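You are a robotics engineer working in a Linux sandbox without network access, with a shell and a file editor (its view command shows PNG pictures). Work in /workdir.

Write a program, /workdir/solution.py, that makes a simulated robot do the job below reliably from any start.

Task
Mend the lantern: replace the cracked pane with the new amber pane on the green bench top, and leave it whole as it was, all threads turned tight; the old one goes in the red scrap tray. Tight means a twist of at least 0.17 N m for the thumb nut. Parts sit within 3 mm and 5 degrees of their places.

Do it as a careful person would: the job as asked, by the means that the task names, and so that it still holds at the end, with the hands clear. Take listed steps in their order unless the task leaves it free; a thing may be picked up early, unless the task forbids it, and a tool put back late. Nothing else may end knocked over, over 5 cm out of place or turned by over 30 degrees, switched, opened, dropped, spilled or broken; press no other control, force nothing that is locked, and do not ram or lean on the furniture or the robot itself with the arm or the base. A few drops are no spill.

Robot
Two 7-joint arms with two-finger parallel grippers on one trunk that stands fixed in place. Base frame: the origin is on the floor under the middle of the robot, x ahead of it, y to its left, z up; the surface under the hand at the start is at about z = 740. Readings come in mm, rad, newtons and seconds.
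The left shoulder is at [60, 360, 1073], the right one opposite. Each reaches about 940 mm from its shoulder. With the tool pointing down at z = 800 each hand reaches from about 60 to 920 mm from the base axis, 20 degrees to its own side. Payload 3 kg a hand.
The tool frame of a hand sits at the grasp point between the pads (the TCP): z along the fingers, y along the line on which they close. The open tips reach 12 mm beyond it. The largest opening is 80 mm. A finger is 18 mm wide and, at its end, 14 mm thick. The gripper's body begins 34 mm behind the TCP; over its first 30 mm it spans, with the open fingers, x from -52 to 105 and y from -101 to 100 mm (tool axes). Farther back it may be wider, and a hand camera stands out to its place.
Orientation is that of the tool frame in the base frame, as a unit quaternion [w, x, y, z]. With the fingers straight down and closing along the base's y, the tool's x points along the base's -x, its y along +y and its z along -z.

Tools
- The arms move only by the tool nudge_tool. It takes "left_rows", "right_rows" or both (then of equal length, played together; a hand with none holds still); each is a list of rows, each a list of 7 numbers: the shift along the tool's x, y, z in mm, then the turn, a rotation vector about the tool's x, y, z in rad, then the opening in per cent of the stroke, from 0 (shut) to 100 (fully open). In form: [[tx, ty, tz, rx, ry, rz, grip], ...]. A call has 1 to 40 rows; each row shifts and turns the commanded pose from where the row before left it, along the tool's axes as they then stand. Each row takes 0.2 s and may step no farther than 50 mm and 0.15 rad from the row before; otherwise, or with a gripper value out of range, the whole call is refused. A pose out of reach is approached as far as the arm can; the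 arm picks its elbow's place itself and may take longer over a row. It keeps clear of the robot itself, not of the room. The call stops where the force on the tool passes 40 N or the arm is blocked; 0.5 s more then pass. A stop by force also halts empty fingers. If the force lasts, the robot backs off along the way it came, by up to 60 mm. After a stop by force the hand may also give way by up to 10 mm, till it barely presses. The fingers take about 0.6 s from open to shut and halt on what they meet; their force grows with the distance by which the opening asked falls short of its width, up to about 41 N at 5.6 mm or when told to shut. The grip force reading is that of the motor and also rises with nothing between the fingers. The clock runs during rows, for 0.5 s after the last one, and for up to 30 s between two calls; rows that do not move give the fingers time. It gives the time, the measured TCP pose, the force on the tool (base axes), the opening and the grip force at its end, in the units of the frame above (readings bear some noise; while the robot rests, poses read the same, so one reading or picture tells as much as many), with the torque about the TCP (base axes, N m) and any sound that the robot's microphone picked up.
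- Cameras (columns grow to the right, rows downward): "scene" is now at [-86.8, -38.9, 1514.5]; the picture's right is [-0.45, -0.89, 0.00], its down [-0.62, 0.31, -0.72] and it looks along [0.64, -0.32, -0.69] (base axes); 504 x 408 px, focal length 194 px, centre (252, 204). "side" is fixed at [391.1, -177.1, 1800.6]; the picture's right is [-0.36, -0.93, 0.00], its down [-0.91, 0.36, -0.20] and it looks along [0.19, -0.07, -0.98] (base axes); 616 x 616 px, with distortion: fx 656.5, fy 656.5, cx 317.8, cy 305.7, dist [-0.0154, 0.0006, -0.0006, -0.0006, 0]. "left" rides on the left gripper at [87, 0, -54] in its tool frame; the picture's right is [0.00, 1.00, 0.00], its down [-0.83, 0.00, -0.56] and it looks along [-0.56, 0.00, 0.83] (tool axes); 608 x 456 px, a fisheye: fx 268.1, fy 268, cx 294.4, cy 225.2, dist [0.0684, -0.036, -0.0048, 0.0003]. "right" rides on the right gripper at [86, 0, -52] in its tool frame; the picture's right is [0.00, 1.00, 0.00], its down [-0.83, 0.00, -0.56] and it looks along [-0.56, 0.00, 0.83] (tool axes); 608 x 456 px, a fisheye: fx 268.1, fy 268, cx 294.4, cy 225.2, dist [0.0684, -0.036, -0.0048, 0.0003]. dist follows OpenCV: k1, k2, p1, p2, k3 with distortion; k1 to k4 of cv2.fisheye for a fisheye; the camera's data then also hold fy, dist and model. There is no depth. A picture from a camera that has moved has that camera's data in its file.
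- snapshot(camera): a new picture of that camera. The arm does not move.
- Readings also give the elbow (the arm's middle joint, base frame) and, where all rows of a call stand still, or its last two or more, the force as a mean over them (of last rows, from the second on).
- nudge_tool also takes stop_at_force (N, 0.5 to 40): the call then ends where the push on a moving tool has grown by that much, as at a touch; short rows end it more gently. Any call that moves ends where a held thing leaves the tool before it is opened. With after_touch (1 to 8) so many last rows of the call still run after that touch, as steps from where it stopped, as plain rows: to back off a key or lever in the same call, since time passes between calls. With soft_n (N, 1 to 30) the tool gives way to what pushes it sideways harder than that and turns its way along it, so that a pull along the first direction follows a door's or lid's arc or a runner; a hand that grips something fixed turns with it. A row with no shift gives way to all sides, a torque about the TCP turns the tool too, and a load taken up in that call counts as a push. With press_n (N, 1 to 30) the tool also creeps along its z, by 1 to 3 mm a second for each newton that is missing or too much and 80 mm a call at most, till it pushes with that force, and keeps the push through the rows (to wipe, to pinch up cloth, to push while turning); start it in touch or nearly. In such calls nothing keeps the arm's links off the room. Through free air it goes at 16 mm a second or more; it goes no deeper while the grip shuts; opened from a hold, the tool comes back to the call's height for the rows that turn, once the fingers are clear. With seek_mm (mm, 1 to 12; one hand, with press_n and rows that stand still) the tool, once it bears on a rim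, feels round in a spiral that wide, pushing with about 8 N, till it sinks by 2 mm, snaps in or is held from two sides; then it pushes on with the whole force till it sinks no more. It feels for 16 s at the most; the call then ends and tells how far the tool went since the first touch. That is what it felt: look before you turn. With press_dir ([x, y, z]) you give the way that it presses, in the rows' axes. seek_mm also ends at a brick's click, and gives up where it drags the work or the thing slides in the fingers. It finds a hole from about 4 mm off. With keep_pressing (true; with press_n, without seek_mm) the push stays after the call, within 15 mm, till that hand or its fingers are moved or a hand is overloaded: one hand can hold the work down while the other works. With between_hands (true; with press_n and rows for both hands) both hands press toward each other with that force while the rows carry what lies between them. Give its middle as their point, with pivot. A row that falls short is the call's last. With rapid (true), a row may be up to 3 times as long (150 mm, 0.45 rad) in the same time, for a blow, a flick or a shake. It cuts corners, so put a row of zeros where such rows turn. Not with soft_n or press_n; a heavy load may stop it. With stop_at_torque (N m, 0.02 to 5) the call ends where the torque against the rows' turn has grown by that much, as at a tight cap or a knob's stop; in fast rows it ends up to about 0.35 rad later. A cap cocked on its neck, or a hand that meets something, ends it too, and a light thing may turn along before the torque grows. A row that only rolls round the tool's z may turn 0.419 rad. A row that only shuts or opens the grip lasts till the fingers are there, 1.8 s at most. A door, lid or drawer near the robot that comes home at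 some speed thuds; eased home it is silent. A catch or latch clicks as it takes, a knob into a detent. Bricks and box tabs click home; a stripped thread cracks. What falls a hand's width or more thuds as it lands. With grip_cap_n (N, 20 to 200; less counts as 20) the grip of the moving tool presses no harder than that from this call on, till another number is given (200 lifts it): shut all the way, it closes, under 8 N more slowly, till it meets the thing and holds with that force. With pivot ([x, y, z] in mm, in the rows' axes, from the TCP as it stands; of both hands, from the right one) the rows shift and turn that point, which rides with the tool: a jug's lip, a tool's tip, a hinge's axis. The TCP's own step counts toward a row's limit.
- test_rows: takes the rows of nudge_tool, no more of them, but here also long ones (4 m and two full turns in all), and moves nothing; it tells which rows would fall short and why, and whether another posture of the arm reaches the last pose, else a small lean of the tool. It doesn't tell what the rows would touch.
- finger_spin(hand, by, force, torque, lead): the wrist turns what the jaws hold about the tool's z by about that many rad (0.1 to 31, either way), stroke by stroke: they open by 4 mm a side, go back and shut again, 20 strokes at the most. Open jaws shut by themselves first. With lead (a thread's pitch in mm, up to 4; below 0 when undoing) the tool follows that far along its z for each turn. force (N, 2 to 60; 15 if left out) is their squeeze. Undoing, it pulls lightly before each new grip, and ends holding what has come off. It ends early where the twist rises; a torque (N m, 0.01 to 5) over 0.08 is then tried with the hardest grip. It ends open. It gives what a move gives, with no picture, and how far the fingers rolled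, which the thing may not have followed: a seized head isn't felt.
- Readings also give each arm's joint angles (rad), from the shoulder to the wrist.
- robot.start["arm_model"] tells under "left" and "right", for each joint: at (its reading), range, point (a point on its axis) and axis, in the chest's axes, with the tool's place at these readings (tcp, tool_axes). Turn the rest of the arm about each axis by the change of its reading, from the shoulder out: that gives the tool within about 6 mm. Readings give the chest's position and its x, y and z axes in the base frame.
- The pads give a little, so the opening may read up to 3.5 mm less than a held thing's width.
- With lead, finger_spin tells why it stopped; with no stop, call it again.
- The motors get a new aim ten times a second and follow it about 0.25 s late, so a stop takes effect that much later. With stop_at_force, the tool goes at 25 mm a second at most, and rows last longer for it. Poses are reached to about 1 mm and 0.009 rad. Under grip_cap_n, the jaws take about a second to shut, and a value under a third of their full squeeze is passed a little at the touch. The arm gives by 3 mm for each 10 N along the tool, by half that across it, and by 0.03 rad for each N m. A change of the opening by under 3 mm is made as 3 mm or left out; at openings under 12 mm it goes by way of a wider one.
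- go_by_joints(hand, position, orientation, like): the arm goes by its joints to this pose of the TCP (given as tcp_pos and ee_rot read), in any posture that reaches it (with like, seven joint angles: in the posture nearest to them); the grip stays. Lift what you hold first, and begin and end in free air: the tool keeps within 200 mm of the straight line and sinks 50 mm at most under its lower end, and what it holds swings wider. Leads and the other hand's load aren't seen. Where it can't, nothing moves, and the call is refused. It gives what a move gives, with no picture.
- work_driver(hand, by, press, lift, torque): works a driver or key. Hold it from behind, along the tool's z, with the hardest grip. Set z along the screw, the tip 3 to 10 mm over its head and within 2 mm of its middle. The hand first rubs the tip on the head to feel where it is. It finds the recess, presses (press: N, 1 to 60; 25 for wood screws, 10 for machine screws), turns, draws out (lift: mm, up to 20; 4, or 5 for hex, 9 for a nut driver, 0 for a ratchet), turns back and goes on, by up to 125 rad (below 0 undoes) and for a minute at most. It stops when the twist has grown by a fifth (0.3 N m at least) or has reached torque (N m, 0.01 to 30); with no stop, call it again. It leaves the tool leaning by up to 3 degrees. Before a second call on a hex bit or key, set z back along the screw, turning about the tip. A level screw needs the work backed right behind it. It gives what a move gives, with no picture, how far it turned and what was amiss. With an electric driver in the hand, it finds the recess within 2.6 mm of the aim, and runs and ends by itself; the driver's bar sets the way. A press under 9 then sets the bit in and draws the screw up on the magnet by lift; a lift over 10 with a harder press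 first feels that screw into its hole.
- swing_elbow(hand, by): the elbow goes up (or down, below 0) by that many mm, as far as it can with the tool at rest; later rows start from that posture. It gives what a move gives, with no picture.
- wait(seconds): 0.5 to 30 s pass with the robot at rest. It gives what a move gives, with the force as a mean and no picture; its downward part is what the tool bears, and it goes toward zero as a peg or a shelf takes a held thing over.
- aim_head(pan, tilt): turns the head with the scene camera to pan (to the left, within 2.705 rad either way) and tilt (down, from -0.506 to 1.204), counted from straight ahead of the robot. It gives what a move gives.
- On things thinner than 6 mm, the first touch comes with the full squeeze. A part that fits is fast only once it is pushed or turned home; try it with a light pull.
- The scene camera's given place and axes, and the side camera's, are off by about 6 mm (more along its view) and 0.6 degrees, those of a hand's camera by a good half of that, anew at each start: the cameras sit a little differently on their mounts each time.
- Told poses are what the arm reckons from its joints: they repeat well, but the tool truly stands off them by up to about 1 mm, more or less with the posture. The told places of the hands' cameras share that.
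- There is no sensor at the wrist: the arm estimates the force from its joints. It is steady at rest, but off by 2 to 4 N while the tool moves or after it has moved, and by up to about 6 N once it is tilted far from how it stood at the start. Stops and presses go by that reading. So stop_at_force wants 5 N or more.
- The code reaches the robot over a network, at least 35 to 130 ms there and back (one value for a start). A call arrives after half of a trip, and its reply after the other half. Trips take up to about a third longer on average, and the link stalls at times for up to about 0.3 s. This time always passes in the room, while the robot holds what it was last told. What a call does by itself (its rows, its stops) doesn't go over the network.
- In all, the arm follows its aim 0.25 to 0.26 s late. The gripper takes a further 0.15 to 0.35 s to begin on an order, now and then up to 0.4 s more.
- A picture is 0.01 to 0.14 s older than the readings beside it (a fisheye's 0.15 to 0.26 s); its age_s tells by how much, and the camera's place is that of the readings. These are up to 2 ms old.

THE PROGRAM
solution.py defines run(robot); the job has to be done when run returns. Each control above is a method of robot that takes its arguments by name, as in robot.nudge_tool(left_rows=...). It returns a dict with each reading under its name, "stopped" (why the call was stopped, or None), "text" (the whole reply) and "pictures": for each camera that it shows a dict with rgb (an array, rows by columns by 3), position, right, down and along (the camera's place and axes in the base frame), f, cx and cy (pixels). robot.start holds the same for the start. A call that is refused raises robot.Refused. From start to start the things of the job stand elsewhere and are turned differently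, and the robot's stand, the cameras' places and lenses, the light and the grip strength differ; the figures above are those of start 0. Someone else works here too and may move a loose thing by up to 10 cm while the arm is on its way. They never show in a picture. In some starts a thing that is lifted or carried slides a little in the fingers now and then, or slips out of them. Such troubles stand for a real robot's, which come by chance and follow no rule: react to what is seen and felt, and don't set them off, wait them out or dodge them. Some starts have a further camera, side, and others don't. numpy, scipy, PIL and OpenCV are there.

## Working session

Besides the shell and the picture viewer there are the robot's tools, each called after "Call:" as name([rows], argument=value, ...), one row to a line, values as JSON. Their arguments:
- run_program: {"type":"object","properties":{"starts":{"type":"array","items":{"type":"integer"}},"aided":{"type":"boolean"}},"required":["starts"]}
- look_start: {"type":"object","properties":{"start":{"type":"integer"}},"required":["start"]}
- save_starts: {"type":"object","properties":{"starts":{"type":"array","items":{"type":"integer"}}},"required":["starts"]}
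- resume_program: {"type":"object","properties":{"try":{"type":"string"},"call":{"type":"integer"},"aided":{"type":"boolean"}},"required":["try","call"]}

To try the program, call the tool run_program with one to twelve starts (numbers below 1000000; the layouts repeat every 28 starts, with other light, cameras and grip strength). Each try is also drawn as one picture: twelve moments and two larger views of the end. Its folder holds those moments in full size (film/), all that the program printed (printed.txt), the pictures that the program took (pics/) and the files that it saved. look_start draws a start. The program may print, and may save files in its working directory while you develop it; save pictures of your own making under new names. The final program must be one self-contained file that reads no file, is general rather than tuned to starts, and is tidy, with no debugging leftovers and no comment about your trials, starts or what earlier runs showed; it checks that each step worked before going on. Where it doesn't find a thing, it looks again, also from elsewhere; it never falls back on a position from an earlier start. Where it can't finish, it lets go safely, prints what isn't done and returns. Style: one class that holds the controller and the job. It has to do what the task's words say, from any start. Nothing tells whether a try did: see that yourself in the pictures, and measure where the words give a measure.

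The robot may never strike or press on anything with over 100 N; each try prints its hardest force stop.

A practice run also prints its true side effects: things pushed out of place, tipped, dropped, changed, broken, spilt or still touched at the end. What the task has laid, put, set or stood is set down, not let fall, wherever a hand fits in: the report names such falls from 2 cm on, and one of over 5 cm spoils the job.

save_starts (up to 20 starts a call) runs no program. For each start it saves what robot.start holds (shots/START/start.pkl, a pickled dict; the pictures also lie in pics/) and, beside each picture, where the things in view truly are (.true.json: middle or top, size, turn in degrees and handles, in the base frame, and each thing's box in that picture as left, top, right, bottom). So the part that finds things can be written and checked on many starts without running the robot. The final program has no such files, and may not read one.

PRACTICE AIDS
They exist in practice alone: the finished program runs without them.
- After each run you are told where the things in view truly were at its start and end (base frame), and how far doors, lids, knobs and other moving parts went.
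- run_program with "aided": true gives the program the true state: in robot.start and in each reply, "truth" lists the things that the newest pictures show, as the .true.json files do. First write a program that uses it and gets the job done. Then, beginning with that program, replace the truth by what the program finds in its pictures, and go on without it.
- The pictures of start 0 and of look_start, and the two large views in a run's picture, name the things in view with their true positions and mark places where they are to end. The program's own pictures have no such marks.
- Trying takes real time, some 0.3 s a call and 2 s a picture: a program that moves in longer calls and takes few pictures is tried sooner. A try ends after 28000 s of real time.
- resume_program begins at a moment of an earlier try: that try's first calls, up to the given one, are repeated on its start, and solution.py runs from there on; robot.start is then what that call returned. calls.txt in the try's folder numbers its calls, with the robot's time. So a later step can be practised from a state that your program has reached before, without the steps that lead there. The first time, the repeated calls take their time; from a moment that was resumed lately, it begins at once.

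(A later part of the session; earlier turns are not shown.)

View /workdir/my/m.png

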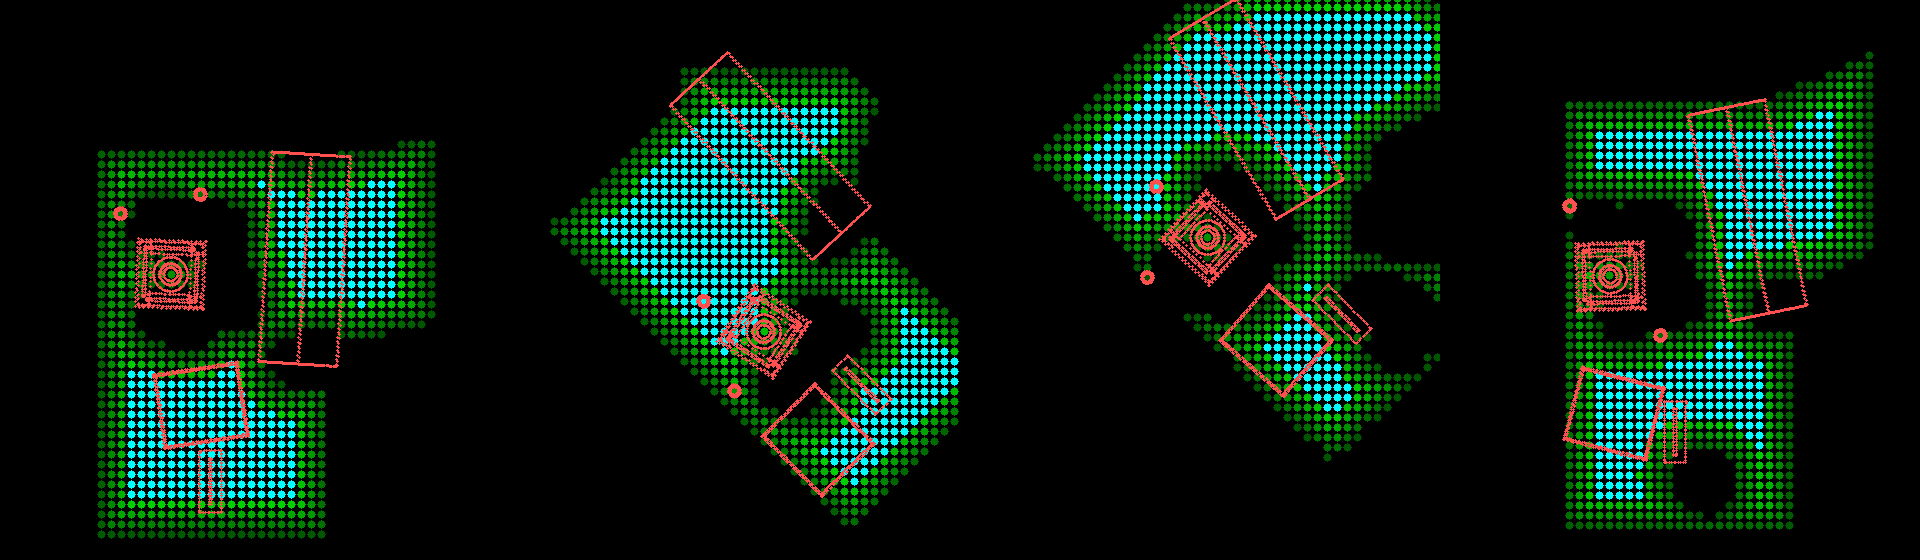

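```bash
cd /workdir && wc -l src/*.py && cat src/a_geometry.py src/b_models.py
```

```text
   83 src/a_geometry.py
   73 src/b_models.py
  291 src/c_vision.py
  205 src/d_job.py
  192 src/e_job.py
  326 src/f_job.py
 1170 total
"""Mend the lantern: take it apart, swap the cracked pane and put it together again.

One arm does the work and looks with its own camera. Parts are found by their colours and then
placed exactly by fitting the edges of a small solid model to the pictures. Lengths are in mm,
angles in rad, and a pose is a 4 x 4 matrix in the base frame.
"""
from types import SimpleNamespace as Record

import cv2
import numpy as np
from scipy.spatial.transform import Rotation

# ---------------------------------------------------------------------------------- poses

UP = np.array([0.0, 0.0, 1.0])


def pose(place=(0, 0, 0), turn=(0, 0, 0)):
    """The pose with this origin and this rotation vector."""
    T = np.eye(4)
    T[:3, :3] = Rotation.from_rotvec(turn).as_matrix()
    T[:3, 3] = place
    return T


def upright(x, y, z, yaw):
    return pose((x, y, z), (0, 0, yaw))


def tool_down(place, yaw):
    """The tool pointing down, its x (the camera's side) toward yaw."""
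    return pose(place, (0, 0, yaw)) @ pose(turn=(np.pi, 0, 0))


def shifted(T, by):
    return pose(by) @ T


def raised(T, by):
    return shifted(T, (0, 0, by))


def at_height(T, z):
    return raised(T, z - T[2, 3])


def inverse(T):
    return np.linalg.inv(T)


def carry_points(T, points):
    return np.asarray(points, float) @ T[:3, :3].T + T[:3, 3]


def yaw_of(T):
    return np.arctan2(T[1, 0], T[0, 0])


def heading(yaw):
    return np.array([np.cos(yaw), np.sin(yaw), 0.0])


def bearing(vector):
    return np.arctan2(vector[1], vector[0])


def wrapped(angle, period=2 * np.pi):
    return (angle + period / 2) % period - period / 2


def turn_between(A, B):
    """The rotation vector from A to B, in A's axes."""
    return Rotation.from_matrix(A[:3, :3].T @ B[:3, :3]).as_rotvec()


def gap(A, B):
    """The level distance between two poses."""
    return np.linalg.norm(A[:2, 3] - B[:2, 3])


def unit(vectors):
    return vectors / (np.linalg.norm(vectors, axis=-1, keepdims=True) + 1e-9)


# --------------------------------------------------------------------------------- models

# How the sides and the top of each material look, once the bench top is scaled to its colour here.
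COLOURS = {"bench": ((92, 120, 105), (92, 120, 105)), "black": ((20, 20, 20), (38, 40, 40)),
           "wood": ((42, 33, 23), (88, 67, 56)), "white": ((125, 128, 127), (125, 128, 127)),
           "amber": ((100, 70, 28), (150, 95, 28)), "brass": ((45, 42, 12), (120, 100, 45)),
           "red": ((108, 21, 20), (130, 30, 30)), "pine": ((85, 80, 55), (185, 170, 125)),
           "hand": ((0, 0, 0), (0, 0, 0))}
MATERIALS = list(COLOURS)
PALETTE = np.array(list(COLOURS.values()), float)
# The range of log(red / green), log(blue / green) and brightness in which each is recognised.
TINTS = {"bench": ((-0.5, -0.13), (-0.32, -0.03), (22, 175)), "black": ((-0.11, 0.13), (-0.13, 0.13), (0, 75)),
         "wood": ((0.12, 0.45), (-0.4, -0.06), (15, 110)), "white": ((-0.12, 0.14), (-0.14, 0.12), (80, 400)),
         "amber": ((0.2, 0.9), (-2.5, -0.42), (30, 220)), "brass": ((-0.05, 0.32), (-2.5, -0.42), (40, 400)),
         "red": ((0.5, 3.0), (-0.3, 0.3), (20, 200)), "pine": ((0.02, 0.25), (-0.45, -0.16), (105, 400))}


def solid(material, x, y, z, round_=False, sharp=True):
    """A box or an upright cylinder between these bounds; sharp if its edges can be trusted."""
    low, high = np.sort(np.array([x, y, z], float)).T
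    return Record(material=MATERIALS.index(material), middle=(low + high) / 2,
                  half=(high - low) / 2, round=round_, sharp=sharp)


def rod(material, radius, z, x=0.0, y=0.0, sharp=True):
    return solid(material, (x - radius, x + radius), (y - radius, y + radius), z, True, sharp)


def moved(solids, T):
    """The solids in a pose that turns them by right angles only."""
    return [Record(**{**vars(s), "middle": carry_points(T, s.middle), "half": np.abs(T[:3, :3]) @ s.half})
            for s in solids]


def thing(solids, T, **more):
    return Record(solids=solids, T=T, **more)


def ring(material, outer, inner, z):
    """Four bars around an opening; outer and inner are the half sizes in x and y."""
    return ([solid(material, (-outer[0], outer[0]), (s * inner[1], s * outer[1]), z) for s in (-1, 1)]
            + [solid(material, (s * inner[0], s * outer[0]), (-inner[1], inner[1]), z) for s in (-1, 1)])


def fingers(width):
    """The fingers at this opening, in the tool frame."""
    return ([solid("hand", (-10, 10), (s * width / 2, s * (width / 2 + 14)), (-10, 11)) for s in (-1, 1)]
            + [solid("hand", (-11, 11), (s * (width / 2 + 4), s * (width / 2 + 28)), (-36, -8)) for s in (-1, 1)])


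PALM = [solid("hand", (-52, 27), (-101, 101), (-50, -36))]  # what hides things from the hand's camera
HAND = [solid("hand", (-32, 32), (-101, 101), (-100, -34)), solid("hand", (-52, 105), (-25, 25), (-85, -38)),
        rod("hand", 50, (-270, -100))]

# Every part has its origin in the middle of its underside.
WALL = 52.0  # from the lantern's axis to its panes, and to its studs in x and y
PANE_TOP, POST_TOP, STUD_TOP = 87.0, 100.0, 134.0
SEAT = {"pane": 12.0, "frame": 100.0, "roof": 114.0, "nut": 120.0}  # heights in the lantern
STUDS = [(-WALL, -WALL), (WALL, WALL)]
POSTS = [solid("white", (a * 42, a * 62), (b * 42, b * 62), (12, POST_TOP)) for a in (-1, 1) for b in (-1, 1)]
BODY = [solid("white", (-68, 68), (-68, 68), (0, 12)), rod("white", 20, (12, 62), sharp=False), *POSTS,
        *[rod("brass", 3, (POST_TOP, STUD_TOP - 2), x, y) for x, y in STUDS]]
PANE = [solid("amber", (-46.5, 46.5), (-2.5, 2.5), (0, PANE_TOP))]
FRAME = ring("wood", (64, 64), (40, 40), (0, 14))
ROOF = [solid("black", (-64, 64), (-64, 64), (0, 6)), rod("black", 34, (6, 16), sharp=False),
        rod("black", 22, (16, 26), sharp=False), rod("black", 13.5, (26, 48), sharp=False)]
NUT = [rod("brass", 12.2, (8, 19)), rod("brass", 8, (0, 8)), rod("brass", 9, (21.9, 22))]
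RACK = [solid("pine", (-61.5, 61.5), (-21.5, 21.5), (-8, 16))]
TRAY = ring("red", (85, 75), (81, 71), (0, 25)) + [solid("red", (-81, 81), (-71, 71), (0, 4), sharp=False)]

BOARD = [solid("white", (-210, 210), (-1.5, 1.5), (0, 300))]  # the leaflet is a tent of two of these
BOARDS = [pose((0, -66.5, 0), (-0.262, 0, 0)), pose((0, 89, 0), (0.262, 0, 0))]
```

```bash
cd /workdir && cat src/c_vision.py
```

```text
# --------------------------------------------------------------------------------- vision

FLAT = (20, 20, 0, 0, 0, 0.3)  # the play of a thing that stands on the bench


def make_view(picture, mount=np.eye(4), hidden_by=()):
    """A picture with its colours scaled to the bench top's, and the camera that took it."""
    rgb = picture["rgb"].astype(np.float32)
    soft = cv2.GaussianBlur(rgb, (0, 0), 1.5)[::3, ::3].reshape(-1, 3) + 1
    red, green, blue = np.log(soft).T
    bench = soft[(2 * green - red - blue > 0.3) & (green > red + 0.05) & (green > blue) & (soft[:, 1] > 40)]
    if len(bench) > 100:
        rgb *= PALETTE[0, 0] / np.median(bench[bench[:, 1] >= np.median(bench[:, 1])], 0)
    told = np.eye(4)
    told[:3] = np.stack([picture[k] for k in ("right", "down", "along", "position")], 1)
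    rgb = cv2.GaussianBlur(rgb, (0, 0), 0.7)
    yellow = 100 * (1 - (rgb[..., 2:] + 8) / (rgb[..., :2].max(-1, keepdims=True) + 8))
    return Record(rgb=rgb, channels=np.dstack([rgb, yellow]), told=told, T=told @ mount, hidden_by=list(hidden_by),
                  focal=np.array([picture["f"], picture.get("fy", picture["f"])]),
                  centre=np.array([picture["cx"], picture["cy"]]),
                  dist=picture["dist"] if picture.get("model") == "fisheye" else None)


def lens(view, angle):
    """How far from the centre, in focal lengths, a ray at this angle to the axis is imaged."""
    if view.dist is None:
        return np.tan(np.minimum(angle, 1.5))
    return angle * np.polyval([*view.dist[::-1], 1.0], np.minimum(angle, 1.3) ** 2)


def project(view, points, T=None):
    T = view.T if T is None else T
    local = (points - T[:3, 3]) @ T[:3, :3]
    radius = np.hypot(local[..., 0], local[..., 1]) + 1e-9
    scale = lens(view, np.arctan2(radius, local[..., 2])) / radius
    return local[..., :2] * scale[..., None] * view.focal + view.centre


def rays_through(view, pixels):
    flat = (pixels - view.centre) / view.focal
    table = np.linspace(0, 1.45, 300)
    angle = np.interp(np.linalg.norm(flat, axis=-1), lens(view, table), table)[..., None]
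    return np.concatenate([unit(flat) * np.sin(angle), np.cos(angle)], -1) @ view.T[:3, :3].T


def in_picture(view, pixels, margin=3):
    rows, columns = view.rgb.shape[:2]
    inside = ((pixels > margin) & (pixels < (columns - margin, rows - margin))).all(-1)
    if view.dist is not None:
        inside &= np.linalg.norm((pixels - view.centre) / view.focal, axis=-1) < 1.1
    return inside


def sample(image, pixels):
    pixels = pixels.astype(np.float32)
    return cv2.remap(image, pixels[..., 0], pixels[..., 1], cv2.INTER_LINEAR)


def cast(origin, rays, things):
    """For each ray the distance to the first solid, its material and whether its top is hit."""
    depth = np.full(len(rays), np.inf)
    material = np.zeros(len(rays), int)
    top = np.zeros(len(rays), bool)
    for item in things:
        start = carry_points(inverse(item.T), origin)
        ways = rays @ item.T[:3, :3] + 1e-12
        for s in item.solids:
            o = start - s.middle
            close = np.flatnonzero((ways @ o) ** 2 > o @ o - s.half @ s.half)
            way = ways[close]
            a, b = (-s.half - o) / way, (s.half - o) / way
            near, far = np.minimum(a, b), np.maximum(a, b)
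            if s.round:
                square = (way[:, :2] ** 2).sum(1)
                middle = -(way[:, :2] @ o[:2]) / square
                spread = middle ** 2 - (o[:2] @ o[:2] - s.half[0] ** 2) / square
                spread = np.where(spread > 0, np.sqrt(np.abs(spread)), -1e6)
                near[:, :2], far[:, :2] = (middle - spread)[:, None], (middle + spread)[:, None]
            enter = near.max(1)
            hit = (enter < far.min(1)) & (enter > 0) & (enter < depth[close])
            depth[close[hit]], material[close[hit]], top[close[hit]] = enter[hit], s.material, (near[:, 2] == enter)[hit]
    return depth, material, top


def edge_points(solids, eye=np.zeros(3)):
    """Points along the solids' edges and outlines as seen from eye, and the edges' directions."""
    points, directions = [], []

    def line(middle, axis, half):
        count = max(2, int(half / 1.5))
        direction = np.eye(3)[axis]
        points.append(middle + np.outer((np.arange(count) + 0.5) / count * 2 - 1, direction * half))
        directions.append(np.tile(direction, (count, 1)))

    for s in solids:
        if s.round:
            around = np.linspace(0, 2 * np.pi, int(8 + 3 * s.half[0]), endpoint=False)
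            outward = np.stack([np.cos(around), np.sin(around), 0 * around], 1)
            toward = eye - s.middle
            graze = np.arccos(min(1.0, s.half[0] / (np.hypot(*toward[:2]) + 1e-9)))
            for sign in (-1, 1):
                points.append(s.middle + outward * s.half[0] + sign * s.half[2] * UP)
                directions.append(np.cross(UP, outward))
                line(s.middle + heading(bearing(toward) + sign * graze) * s.half[0], 2, s.half[2])
        else:
            for axis in range(3):
                for signs in ((0, 1, 1), (0, 1, -1), (0, -1, 1), (0, -1, -1)):
                    line(s.middle + np.roll(signs, axis) * s.half, axis, s.half[axis])
    return np.concatenate(points), np.concatenate(directions)


def find_edges(view, item, others, reach):
    """Look, up to reach pixels across each visible edge of the item, for the change of colour
    that is due there. Gives the model points, the pixels found, their normals and weights."""
    eye = view.T[:3, 3]
    points, directions = edge_points([s for s in item.solids if s.sharp], carry_points(inverse(item.T), eye))
    world = carry_points(item.T, points)
    pixels = project(view, world)
    along = project(view, carry_points(item.T, points + directions)) - pixels
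    normals = unit(along)[:, ::-1] * (1, -1)
    sides = np.concatenate([pixels - normals, pixels + normals])
    hits = cast(eye, rays_through(view, sides), [item, *others, *view.hidden_by])
    depth, material, top = (h.reshape(2, -1) for h in hits)
    distance = np.linalg.norm(world - eye, axis=1)
    own = cast(eye, unit(world - eye), [item, *others, *view.hidden_by])[0] > distance - 1.0
    # Brass mirrors its surroundings, so its outline is told by its yellowness alone.
    brass = np.diff((material == MATERIALS.index("brass")) * 100.0, axis=0).T
    change = np.hstack([np.diff(PALETTE[material, top.astype(int)], axis=0)[0] * (brass == 0), brass])
    keep = (own & np.isfinite(depth).any(0) & (np.linalg.norm(change, axis=1) > 25)
            & (material != MATERIALS.index("hand")).all(0) & in_picture(view, pixels, reach + 2))
    points, pixels, normals, change = points[keep], pixels[keep], normals[keep], unit(change[keep])
    if not keep.any():
        return points, pixels, normals, np.zeros(0)
    offsets = np.arange(-reach - 1.5, reach + 1.6, 0.5)
    profile = (sample(view.channels, pixels[:, None] + normals[:, None] * offsets[:, None]) * change[:, None]).sum(-1)
    slope, offsets = profile[:, 4:] - profile[:, :-4], offsets[2:-2]
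    peak = (slope[:, 1:-1] >= slope[:, :-2]) & (slope[:, 1:-1] > slope[:, 2:])
    merit = peak * np.sqrt(np.maximum(slope[:, 1:-1], 0)) / (1 + (offsets[1:-1] / reach) ** 2)
    best = merit.argmax(1) + 1
    before, here, after = (slope[np.arange(len(best)), best + k] for k in (-1, 0, 1))
    shift = offsets[best] + 0.25 * np.clip((after - before) / np.maximum(2 * here - before - after, 1e-6), -1, 1)
    weights = np.clip((here - 5) / 20, 0, 1) * (merit.max(1) > 0)
    return points, pixels + normals * shift[:, None], normals, weights


def fit(item, views, others=(), play=FLAT, reaches=(8, 5, 3, 2, 2), axes=None, mount_play=(0,) * 6):
    """Move the item, and with mount_play also the camera on its mount, till the edges agree.
    play is how far it may be off along and about its own axes, or those given. Gives the pose,
    the share of the edges that were found where they are due, and their number."""
    spread = np.array([*play, *mount_play], float)
    free = np.flatnonzero(spread)
    axes = item.T if axes is None else axes
    offset, mount = inverse(axes) @ item.T, inverse(views[0].told) @ views[0].T
    state = np.zeros(12)

    def placed(s):
        return axes @ pose(s[:3], s[3:6]) @ offset

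    def misses(s, found):
        T, camera = placed(s), mount @ pose(s[6:9], s[9:])
        return np.concatenate([((project(v, carry_points(T, points), v.told @ camera) - pixels) * normals).sum(1)
                               for v, (points, pixels, normals, _) in zip(views, found)])

    for reach in reaches:
        found = [find_edges(view, thing(item.solids, placed(state)), others, reach) for view in views]
        weights = np.concatenate([f[3] for f in found])
        if (weights > 0).sum() < 8:
            return Record(T=item.T, share=0.0, count=0)
        for _ in range(3):
            miss = misses(state, found)
            slopes = np.stack([(misses(state + np.eye(12)[k] * spread[k] * 1e-3, found) - miss) * 1e3 for k in free], 1)
            trust = weights / (1 + (miss / (0.3 * reach)) ** 2)
            normal = slopes.T @ (slopes * trust[:, None]) + np.eye(len(free))
            state[free] -= spread[free] * np.linalg.solve(normal, slopes.T @ (trust * miss) + state[free] / spread[free])
        for view in views:
            view.T = view.told @ mount @ pose(state[6:9], state[9:])
    agreed = (np.abs(misses(state, found)) < 1.0) & (weights > 0)
    return Record(T=placed(state), share=agreed.mean(), count=int(agreed.sum()))


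def likeness(view, material):
    """For each pixel 1 where it has the material's colour and -1 where it has not."""
    rgb = view.rgb + 8
    traits = np.log(rgb[..., 0] / rgb[..., 1]), np.log(rgb[..., 2] / rgb[..., 1]), view.rgb.mean(-1)
    inside = [(trait > low) & (trait < high) for trait, (low, high) in zip(traits, TINTS[material])]
    return np.all(inside, 0).astype(np.float32) * 2 - 1


def plan_view(view, image, level, middle, cells, step, others=()):
    """The image laid onto a level plane, 2 * cells + 1 across; 0 where the plane can't be seen."""
    ticks = np.arange(-cells, cells + 1) * step
    points = np.stack([*np.meshgrid(middle[0] + ticks, middle[1] + ticks), np.full((len(ticks),) * 2, level)], -1)
    pixels = project(view, points)
    seen = in_picture(view, pixels)
    sight = points[seen] - view.T[:3, 3]
    seen[seen] = cast(view.T[:3, 3], unit(sight), [*view.hidden_by, *others])[0] > np.linalg.norm(sight, axis=1) - 3
    return sample(image, pixels) * seen


def survey(views, material, level, middle, cells, step, others=()):
    """The likeness to the material on a level plane, as the mean of the views that see each cell."""
    plans = np.array([plan_view(v, likeness(v, material), level, middle, cells, step, others) for v in views])
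    return (plans.sum(0) / np.maximum(np.count_nonzero(plans, 0), 1)).astype(np.float32)


def top_marks(solids, ground=None, rim=8.0):
    """A pattern for search: the tops of these solids have their colour and what lies around them
    has not. With ground, the height of the bench, there is bare bench around the whole."""
    ticks = np.arange(-110, 110.1, 2.0)
    points = np.stack(np.meshgrid(ticks, ticks), -1).reshape(-1, 2)

    def outside(group):
        return np.min([np.linalg.norm(points - s.middle[:2], axis=1) - s.half[0] if s.round
                       else (np.abs(points - s.middle[:2]) - s.half[:2]).max(1) for s in group], 0)

    marks = []
    for material, level in sorted({(s.material, s.middle[2] + s.half[2]) for s in solids}):
        beyond = outside([s for s in solids if (s.material, s.middle[2] + s.half[2]) == (material, level)])
        marks += [(MATERIALS[material], level, points[(beyond < 0) & (beyond > -2 * rim)], 1),
                  (MATERIALS[material], level, points[(beyond > 1.5) & (beyond < 1.5 + rim)], -1)]
    if ground is not None:
        beyond = outside(solids)
        marks.append(("bench", ground, points[(beyond > rim) & (beyond < 3 * rim)], 1))
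    return marks


def leaflet_marks():
    """A pattern for search: the white margins of the leaflet's front, and the bench before it."""
    def row(along, height, ahead=0.0):
        return np.stack([along, np.full(len(along), -68 + 0.268 * height - ahead)], 1)

    whole, ends, past = np.linspace(-205, 205, 60), np.r_[-207:-200:3, 201:208:3], np.r_[-226:-213:3, 214:227:3]
    return [("white", 4, row(whole, 4), 1), ("bench", 0, row(whole, 0, 6), 1), ("bench", 4, row(whole, 4), -1),
            ("white", 283, row(whole, 283), 1),
            *[("white", h, row(along, h), sign) for h in (40, 120) for along, sign in ((ends, 1), (past, -1))]]


def search(views, marks, around, radius, yaws, others=(), step=2.5, count=3):
    """The best places for a pattern near the point around, whose z is the height of the part's
    foot. marks holds (material, height, points, 1 for is or -1 for is not). Gives (score, pose)."""
    extent = int(max(np.linalg.norm(points, axis=1).max() for _, _, points, _ in marks) / step) + 1
    cells = int(radius / step) + extent
    maps = {(material, level): survey(views, material, around[2] + level, around, cells, step, others)
            for material, level in {mark[:2] for mark in marks}}
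    scores = []
    for yaw in yaws:
        kernels = {key: np.zeros((2 * extent + 1,) * 2, np.float32) for key in maps}
        for material, level, points, sign in marks:
            at = np.round(points @ upright(0, 0, 0, yaw)[:2, :2].T / step).astype(int) + extent
            np.add.at(kernels[material, level], (at[:, 1], at[:, 0]), sign / len(points) / len(marks))
        scores.append(sum(cv2.matchTemplate(maps[key], kernels[key], cv2.TM_CCORR) for key in maps))
    scores, best = np.array(scores), []
    for _ in range(count):
        k, row, column = np.unravel_index(scores.argmax(), scores.shape)
        x, y = around[:2] + (np.array([column, row]) + extent - cells) * step
        best.append((float(scores[k, row, column]), upright(x, y, around[2], yaws[k])))
        scores[:, max(0, row - 8):row + 9, max(0, column - 8):column + 9] = -1
    return best


def crack_share(view, T, things):
    """How much of the face of the pane at T is crossed by pale lines; None if it isn't seen well."""
    eye = view.T[:3, 3]
    toward = unit(carry_points(inverse(T), eye) - PANE[0].middle)
    x, z = np.meshgrid(np.arange(-36, 36.1, 1.0), np.arange(14, 74.1, 1.0))
    points = carry_points(T, np.stack([x, np.full_like(x, 2.5 * np.sign(toward[1])), z], -1))
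    pixels, sight = project(view, points), (points - eye).reshape(-1, 3)
    clear = cast(eye, unit(sight), [*things, *view.hidden_by])[0] > np.linalg.norm(sight, axis=1) - 1
    seen = cv2.erode((clear.reshape(x.shape) & in_picture(view, pixels)).astype(np.uint8), np.ones((7, 7))) > 0
    if abs(toward[1]) < 0.45 or seen.mean() < 0.45:
        return None
    blue = cv2.GaussianBlur(sample(view.rgb, pixels)[..., 2], (0, 0), 0.8)
    return (cv2.morphologyEx(blue, cv2.MORPH_TOPHAT, np.ones((11, 11)))[seen] > 10).mean()


def distance_to(item, points):
    """For each point its distance from the item; below 0 inside it."""
    local = carry_points(inverse(item.T), points)
    least = np.full(len(local), np.inf)
    for s in item.solids:
        beyond = np.abs(local - s.middle) - s.half
        if s.round:
            beyond = np.stack([np.linalg.norm((local - s.middle)[:, :2], axis=1) - s.half[0], beyond[:, 2]], 1)
        least = np.minimum(least, np.linalg.norm(np.maximum(beyond, 0), axis=1) + np.minimum(beyond.max(1), 0))
    return least


def outline(things):
    """Points on the things' edges, about 9 mm apart."""
    return np.concatenate([carry_points(item.T, edge_points(item.solids)[0][::3]) for item in things])
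```

```bash
cd /workdir && cat src/d_job.py
```

```text
# ---------------------------------------------------------------------------------- the job

BENCH = 740.0
ROLLS = (-3.1, 1.6)  # what the last joint may do, counted from where the camera faces the shoulder
STRETCH = (290.0, 712.0)  # how far the wrist may be from the shoulder
PITCH, THREAD = 1.0, 6.0  # a nut's rise per turn, and how far it is screwed on
NUT_GRIP = 15.5  # the height of the TCP over a nut's underside
TIGHT = 0.22  # N m, a margin over the 0.17 that is asked for
QUARTERS = np.arange(4) * np.pi / 2
MOUNT_PLAY = (4, 4, 8, 0.01, 0.01, 0.01)

# For each kind of part: its width where it is held, the opening to go round it, the tool's poses
# on it, how far it rises before it is free of its seat, and the turn after which it looks the same.
KINDS = {
    "nut": dict(solids=NUT, width=24.0, opening=36.0, depth=8.0, period=0.1, marks=top_marks(NUT[:1], 0),
                grasps=[tool_down((0, 0, NUT_GRIP), yaw) for yaw in np.arange(0, 2 * np.pi, 0.25)]),
    "roof": dict(solids=ROOF, width=27.0, opening=50.0, depth=20.0, period=np.pi / 2, marks=top_marks(ROOF[:1], 0),
                 grasps=[tool_down((0, 0, 42), yaw) for yaw in QUARTERS]),
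    "frame": dict(solids=FRAME, width=24.0, opening=42.0, depth=34.0, period=np.pi / 2, marks=top_marks(FRAME, 0),
                  grasps=[upright(0, 0, 0, side) @ tool_down((0, -WALL, 14), yaw)
                          for side in QUARTERS for yaw in (0, np.pi)]),
    "pane": dict(solids=PANE, width=5.0, opening=22.0, depth=88.0, period=np.pi, marks=top_marks(PANE + RACK, -8),
                 grasps=[tool_down((along, 0, PANE_TOP - 9), yaw) for along in (0, -9, 9) for yaw in (0, np.pi)]),
}
# Grasps for a pane that stands too far off for a hand that points straight down.
LEANING_GRASPS = [upright(0, 0, 0, side) @ tool_down((-back, 0, PANE_TOP - 10), 0) @ pose(turn=(0, lean, 0))
                  for lean in np.arange(0.1, 0.9, 0.05) for back in (12, 22, 33) for side in (0, np.pi)]


def new_part(kind, name, home=None, T=None):
    """A part that stands at T, or else in the lantern. home is its pose in the lantern."""
    return Record(**KINDS[kind], kind=kind, name=name, home=home, T=T, seated=T is None)


class LanternMender:
    def __init__(self, robot):
        self.robot, self.state = robot, robot.start
        self.use("right")
        self.mount = np.eye(4)  # where the hand's camera truly sits, from where it is told to
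        self.held, self.hold = None, None  # the part in the hand, and its pose in the tool frame
        self.nuts = [new_part("nut", "a thumb nut", upright(x, y, SEAT["nut"], 0)) for x, y in STUDS]
        self.roof = new_part("roof", "the roof", upright(0, 0, SEAT["roof"], 0))
        self.frame = new_part("frame", "the frame", upright(0, 0, SEAT["frame"], 0))
        self.panes = [new_part("pane", "a pane", upright(0, 0, 0, yaw) @ pose((0, -WALL, SEAT["pane"])))
                      for yaw in QUARTERS]
        self.parts = [*self.nuts, self.roof, self.frame, *self.panes]
        self.lantern = thing(BODY, None, name="the lantern", period=np.pi)
        self.tray = thing(TRAY, None, name="the scrap tray", period=np.pi,
                          marks=top_marks([solid("red", (-85, 85), (-75, 75), (0, 25))], 0))
        self.fixtures = []
        self.old_pane = self.new_pane = self.spots = None
        self.assemble()

    # ------------------------------------------------------------------------------ the arm

    def use(self, hand):
        self.hand, self.side = hand, 1 if hand == "right" else -1
        self.shoulder = np.add(self.robot.start["chest position"], self.robot.start["arm_model"][hand]["point"][0])
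        self.aim, self.opening = self.tool(), min(80.0, self.read("gripper_width"))

    def read(self, name):
        return self.state[f"{self.hand}_{name}"]

    def tool(self):
        w, x, y, z = self.read("ee_rot")
        return pose(self.read("tcp_pos"), Rotation.from_quat([x, y, z, w]).as_rotvec())

    def play(self, poses, openings=None, **options):
        """Run one row for each pose, with these openings or the present one. True if nothing stopped them."""
        steps = list(zip(poses, openings or [self.opening] * len(poses)))
        for first in range(0, len(steps), 40):
            rows = []
            for T, self.opening in steps[first:first + 40]:
                row = [*(inverse(self.aim) @ T)[:3, 3], *turn_between(self.aim, T), self.opening / 0.8]
                rows.append(np.round(row, 6).tolist())
                self.aim = T
            self.state = self.robot.nudge_tool(**{f"{self.hand}_rows": rows}, **options)
            if self.state["stopped"] or "press_n" in options:
                self.aim = self.tool()
            if self.held and self.read("gripper_width") < self.held.width - 3.6:
                raise LookupError(f"{self.held.name} slipped out of the fingers")
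            if self.state["stopped"]:
                return False
        return True

    def set_opening(self, width):
        self.play([self.aim], [width])

    def heed_reading(self):
        """In free air, take half of what the tool lacks of its aim for a lasting error."""
        self.aim = self.aim @ pose((inverse(self.aim) @ self.tool())[:3, 3] / 2, turn_between(self.aim, self.tool()) / 2)

    def wrist(self, T):
        out = T[:3, 3] - self.shoulder
        return T[:3, 3] - 207 * T[:3, 2] - 88 * unit(out - T[:3, 2] * (out @ T[:3, 2]))

    def yaw_for(self, place, roll):
        return bearing(place - self.shoulder) + np.pi - self.side * roll

    def attitude(self, T):
        """The hand's lean from straight down, as a rotation vector, and the roll of its last joint."""
        lean = unit(np.cross(-UP, T[:3, 2])) * np.arccos(np.clip(-T[2, 2], -1, 1))
        roll = self.side * (self.yaw_for(T[:3, 3], 0) - yaw_of(pose(turn=-lean) @ T))
        return lean, wrapped(roll - np.mean(ROLLS)) + np.mean(ROLLS)

    def reaches(self, T):
        stretch = np.linalg.norm(self.wrist(T) - self.shoulder)
        return STRETCH[0] < stretch < STRETCH[1] and ROLLS[0] <= self.attitude(T)[1] <= ROLLS[1]

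    def line(self, A, B, step=40.0):
        """The poses of a straight move, rolling the way that the last joint can follow."""
        ends = []
        for T in (A, B):
            lean, roll = self.attitude(T)
            ends.append(np.array([*T[:3, 3], *lean, self.yaw_for(T[:3, 3], roll)]))
        change = ends[1] - ends[0]
        count = max(np.linalg.norm(change[:3]) / step, (np.linalg.norm(change[3:6]) + abs(change[6])) / 0.14)
        return [pose(s[:3], s[3:6]) @ tool_down((0, 0, 0), s[6]) for s in np.linspace(*ends, int(count) + 2)[1:]]

    def move(self, goal, step=40.0, rest=0, **options):
        return self.play(self.line(self.aim, goal, step) + [goal] * rest, **options)

    def align(self, goal):
        """Go exactly to a pose close by, through free air."""
        for _ in range(3):
            self.move(goal, step=15, rest=1)
            self.heed_reading()
            if gap(self.tool(), goal) < 0.7:
                break

    def descend(self, goal, step=2.0):
        """Go gently down to goal, or till the hand bears on something. Tells how far it stays above."""
        for _ in range(6):
            before = self.tool()[2, 3]
            if self.move(goal, step, stop_at_force=6) or not goal[2, 3] + 2 < self.tool()[2, 3] < before - 1:
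                break
        return self.tool()[2, 3] - goal[2, 3]

    # ------------------------------------------------------------------------ finding a way

    def assemble(self):
        """Bring the lantern's model, and the pattern it is sought by, up to date with its parts."""
        def solids(parts, count=None):
            return [s for part in parts if part.seated for s in moved(part.solids[:count], part.home)]

        self.lantern.solids = BODY + solids(self.parts)
        topmost = (solids([self.roof, *self.nuts], 1) or solids([self.frame])
                   or BODY[:1] + POSTS + solids(self.parts))
        self.lantern.marks = top_marks(topmost)

    def where(self, part):
        return self.lantern.T @ part.home if part.seated else part.T

    def things(self, but=None):
        """All that is known to stand on the bench."""
        loose = [part for part in self.parts if not part.seated and part is not self.held]
        return [item for item in (self.lantern, self.tray, *self.fixtures, *loose)
                if item is not but and item.T is not None]

    def rooms(self, poses, width=None, things=None):
        """For each pose of the tool, how far hand and forearm stay off the things and the bench.
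        With width, the fingers at that opening count too, and so does the part that they hold."""
        things = self.things() if things is None else things
        moving = [thing(HAND, np.eye(4))]
        if width is not None:
            moving += [thing(fingers(width), np.eye(4))] + ([thing(self.held.solids, self.hold)] if self.held else [])
        fixed, own = outline(things), outline(moving)
        for T in poses:
            points, theirs = carry_points(T, own), carry_points(inverse(T), fixed)
            forearm = self.wrist(T) + np.outer(np.arange(0, 300, 20), unit(self.shoulder - self.wrist(T)))
            yield min(points[:, 2].min() - BENCH, *(distance_to(item, theirs).min() for item in moving),
                      *(distance_to(item, points).min() for item in things),
                      *(distance_to(item, forearm).min() - 60 for item in things))

    def travel(self, goal, rest=4):
        """Go to goal by the lowest way that keeps clear of everything."""
        start = self.aim
        margin = min(15, *self.rooms([start, goal], self.opening)) - 1.5
        routes = [[start, goal]]
        for level in BENCH + np.array([110, 170, 230, 290, 350, 410]):
            for back in (0, 100):
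                route = [at_height(T, max(level, T[2, 3])) for T in (start, goal)]
                drawn_in = [shifted(T, back * heading(bearing(self.shoulder - T[:3, 3]))) for T in route]
                routes.append([start, route[0], *drawn_in, route[1], goal])
        for route in routes:
            legs = [(A, B) for A, B in zip(route, route[1:]) if not np.allclose(A, B)]
            probes = [T for leg in legs for T in self.line(*leg, step=20)]
            if (all(np.linalg.norm(self.wrist(T) - self.shoulder) < STRETCH[1] + 4 for T in probes)
                    and all(room > margin for room in self.rooms(probes, self.opening))):
                break
        else:
            raise RuntimeError("there is no clear way for the arm")
        poses = [T for A, B in legs for T in self.line(A, B) + [B]]
        if not self.play(poses + [goal] * max(rest - 1, 1)):
            raise RuntimeError("the arm met something on its way")
        if np.linalg.norm(self.tool()[:3, 3] - goal[:3, 3]) > 8 or np.linalg.norm(turn_between(self.tool(), goal)) > 0.05:
            raise RuntimeError("the arm falls short of where it has to go")
        self.heed_reading()

    def usable(self, poses, margin=15.0, width=None):
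        """Those of the poses that are in reach and leave the hand this much room."""
        poses = [T for T in poses if self.reaches(T)]
        return [T for T, room in zip(poses, self.rooms(poses, width)) if room > margin]
```

```bash
cd /workdir && cat src/e_job.py
```

```text
    def best_of(self, options, margin=6.0):
        """The key of the option whose tool poses are all in reach, with most room and least roll."""
        options = [(key, poses) for key, poses in options if all(map(self.reaches, poses))]
        rooms = self.rooms([T for _, poses in options for T in poses])
        ranked = []
        for key, poses in options:
            room = min([next(rooms) for _ in poses])
            strain = max(3 * abs(self.attitude(T)[1]) + 40 * np.linalg.norm(self.attitude(T)[0]) for T in poses)
            if room > margin:
                ranked.append((min(room, 20) - strain - 0.01 * len(ranked), key))
        return max(ranked, key=lambda entry: entry[0])[1] if ranked else None

    def carry_pose(self, T, any_yaw=False, margin=6.0):
        """The tool's pose that has the held part at T."""
        turns = np.arange(0, 2 * np.pi, 0.25) if any_yaw else [0]
        poses = [T @ upright(0, 0, 0, yaw) @ inverse(self.hold) for yaw in turns]
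        return self.best_of([(tool, [tool]) for tool in poses], margin)

    # ------------------------------------------------------------------------------ looking

    def view_of(self, picture):
        hidden_by = [thing(PALM + fingers(self.read("gripper_width")), self.tool())]
        if self.held:
            hidden_by.append(thing(self.held.solids, self.tool() @ self.hold))
        return make_view(picture, self.mount, hidden_by)

    def look(self, place=None):
        if place is not None:
            self.travel(place)
        return self.view_of(self.robot.snapshot(camera=self.hand)["pictures"][self.hand])

    def refit(self, item, views, **options):
        """Correct the item's pose by these views. False if it isn't there."""
        found = fit(item, views, self.things(but=item), **options)
        if found.share > 0.4 and found.count > 25:
            item.T = found.T
            return True
        return False

    def pick_out(self, item, views, around, radius, **options):
        """Search these views for the item, around a point at the height of its foot."""
        first = -item.period / 2 + (0 if item.T is None else yaw_of(item.T))
        others = self.things(but=item)
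        places = search(views, item.marks, around, radius, first + np.arange(0, item.period, 0.1), others)
        fits = [fit(thing(item.solids, T), views, others, **options) for score, T in places if score > 0.6 * places[0][0] > 0.12]
        best = max(fits, key=lambda found: found.share, default=None)
        if best and best.share > 0.35 and best.count > 15:
            item.T = best.T
            return True
        return False

    def lookouts(self, place, heights):
        """Poses from which the camera sees the bench around this place."""
        aside = (170, -170) if self.held in (self.roof, self.frame) else (0, 150, -150)
        poses = [tool_down((*place[:2], BENCH + height), self.yaw_for(place, roll)) @ pose((back, across, 0))
                 for height in heights for roll in (0, -1.5, 1.4, -2.9) for back in (30, 150) for across in aside]
        return self.usable(poses, width=self.opening)

    def find(self, item):
        """Look for a thing that isn't where it was last seen."""
        last = item.T[:3, 3]
        for place in self.lookouts(last, (260, 360))[::2][:10]:
            if self.pick_out(item, [self.look(place)], last, 170):
                return
        raise RuntimeError(f"{item.name} can't be found")

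    def locate(self, item, view=None):
        """Fix a thing's pose from where the hand is. True if it was still about where it had been."""
        last, view = item.T, view or self.look()
        if not self.refit(item, [view]):
            self.find(item)
            return False
        return gap(item.T, last) < 6 and abs(turn_between(item.T, last)[2]) < 0.1

    def check_hold(self, view):
        """See how the part sits in the fingers: as it was grasped, unless it has clearly slid."""
        tool, bare = self.tool(), Record(**{**vars(view), "hidden_by": view.hidden_by[:1]})
        part = view.hidden_by[1]
        play = (1.5, 0.3, 0.3, 0, 0, 0) if self.held.kind == "nut" else (1.5, 0.3, 0.7, 0.008, 0.01, 0.02)
        found = fit(part, [bare], self.things(), play, (5, 3, 2, 2), axes=tool)
        slid = fit(part, [bare], self.things(), (3, 0.3, 5, 0.008, 0.1, 0.02), (14, 10, 6, 4, 3, 2, 2), axes=tool)
        found = slid if slid.share > found.share + 0.15 else found
        if found.share > 0.35:
            part.T, self.hold = found.T, inverse(tool) @ found.T

    def find_lantern(self):
        """Find the lantern with either hand's camera, and take the nearer arm for the job."""
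        for lookout in (None, (450, 150, 0), (550, 350, 0), (450, 150, -2.9)):
            seen = []
            for hand in ("left", "right"):
                self.use(hand)
                if lookout:
                    place = np.array([lookout[0], -self.side * lookout[1], BENCH + 410])
                    self.move(at_height(self.aim, place[2]))
                    self.move(tool_down(place, self.yaw_for(place, lookout[2])), rest=4)
                around = np.array([self.aim[0, 3] + 100, self.aim[1, 3], BENCH])
                seen += search([self.look()], self.lantern.marks, around, 400, np.arange(0, np.pi, 0.1), step=4, count=1)
            score, T = max(seen, key=lambda entry: entry[0])
            if score > 0.4:
                self.lantern.T = T
                break
        else:
            raise RuntimeError("the lantern can't be found")
        for hand in ("right", "left") if T[1, 3] > 0 else ("left", "right"):
            self.use(hand)
            self.opening = 80.0
            self.move(at_height(self.aim, BENCH + 400))
            if (hand == "left") != (T[1, 3] > 0):
                self.move(tool_down((300, -430 * self.side, BENCH + 410), np.pi))

    def survey_bench(self):
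        """From high up, find the leaflet, the tray, the new pane and where the bench is bare."""
        middle = self.lantern.T[:3, 3]
        views = []
        for roll, shift in ((0, (90, -200)), (0, (90, 200)), (0, (30, 0)), (-2.9, (0, 0))):
            self.move(tool_down(middle + 370 * UP, self.yaw_for(middle, roll)) @ pose((*shift, 0)), rest=4)
            views.append(self.look())
        if not self.pick_out(self.lantern, views[2:], middle, 150, reaches=(8, 5, 3, 3), mount_play=MOUNT_PLAY):
            raise RuntimeError("the lantern can't be found")
        self.mount_camera(views[2], views)
        facing = bearing(middle) - np.pi / 2
        (score, T), = search(views, leaflet_marks(), middle, 400, facing + np.arange(-1.6, 1.6, 0.05), [self.lantern], 4, 1)
        if score > 0.4:
            (_, T), = search(views, leaflet_marks(), T[:3, 3], 20, yaw_of(T) + np.arange(-0.08, 0.08, 0.015), [self.lantern], 2, 1)
            self.fixtures = [thing(BOARD, T @ board) for board in BOARDS]
        return views

    def mount_camera(self, fitted, views):
        self.mount = inverse(fitted.told) @ fitted.T
        for view in views:
            view.T = view.told @ self.mount

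    def pick_out_around(self, item, views, height):
        """Find a thing on the bench near the lantern; if these views don't show it, in new ones."""
        middle = self.lantern.T[:3, 3]
        around = middle + height * UP
        if self.pick_out(item, views, around, 450):
            return
        for yaw in np.arange(0, 2 * np.pi, np.pi / 3):
            for place in self.lookouts(middle + 200 * heading(yaw), (360,))[:1]:
                if self.pick_out(item, [self.look(place)], around + 200 * heading(yaw), 300):
                    return
        raise RuntimeError(f"{item.name} can't be found")

    def take_stock(self):
        self.find_lantern()
        high = self.survey_bench()
        close = self.calibrate()
        self.mount_camera(close[0], high)
        self.pick_out_around(self.tray, high, 0)
        stand = thing(PANE + RACK, None, name="the new pane", period=np.pi, marks=top_marks(PANE + RACK, -8))
        self.pick_out_around(stand, high, 8)
        self.new_pane = new_part("pane", stand.name, T=stand.T)
        self.fixtures.append(thing(RACK, stand.T))
        self.parts.append(self.new_pane)
        self.map_bare_bench(high)
        self.spot_crack(close)

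    def map_bare_bench(self, views, step=4.0, cells=140):
        """List places on the bench, the nearest to the lantern first, with the bare radius round each."""
        middle = self.lantern.T[:3, 3]
        bare = survey(views, "bench", BENCH, middle, cells, step, self.things()) > -0.1
        bare &= survey(views, "bench", BENCH, middle, cells, step) != 0
        bare = cv2.morphologyEx(bare.astype(np.uint8), cv2.MORPH_CLOSE, np.ones((5, 5)))
        radius = cv2.distanceTransform(np.pad(bare, 1), cv2.DIST_L2, 5)[1:-1:5, 1:-1:5] * step
        rows, columns = np.nonzero(radius > 40)
        places = middle + np.stack([columns * 5 - cells, rows * 5 - cells, 0 * rows], 1) * step
        order = np.argsort(np.linalg.norm(places - middle, axis=1))
        self.spots = list(zip(places[order], radius[rows, columns][order]))

    def spot_crack(self, views):
        """Take the pane that shows pale lines as the old one, if one does."""
        shares = [max([crack_share(view, self.where(pane), [self.lantern]) or 0 for view in views]) for pane in self.panes]
        second, most = sorted(shares)[-2:]
        if most > 0.08 and most > 2 * second:
            self.old_pane = self.panes[int(np.argmax(shares))]
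            self.old_pane.name, self.new_pane.home = "the cracked pane", self.old_pane.home

    def calibrate(self):
        """Look at the lantern from all round, which also tells how the camera sits on the hand."""
        for _ in range(3):
            middle = self.lantern.T[:3, 3]
            places = [tool_down(middle + height * UP, self.yaw_for(middle, roll)) @ pose((back, 0, 0))
                      for height, roll, back in ((280, -2.9, 0), (200, -2.9, 0), (200, -1.5, 0), (170, -0.9, 130),
                                                 (170, 0, 130), (170, 0.9, 130), (200, 1.3, 0))]
            views = [self.look(place) for place in self.usable(places, width=80)]
            if (self.refit(self.lantern, views, reaches=(12, 8, 8, 5, 3, 2, 2), mount_play=MOUNT_PLAY)
                    and all(fit(self.lantern, [view], play=(0.1, 0.1, 0, 0, 0, 0), reaches=(2,)).share > 0.35 for view in views)):
                return views
            self.find(self.lantern)
        raise RuntimeError("the lantern can't be made out")
```

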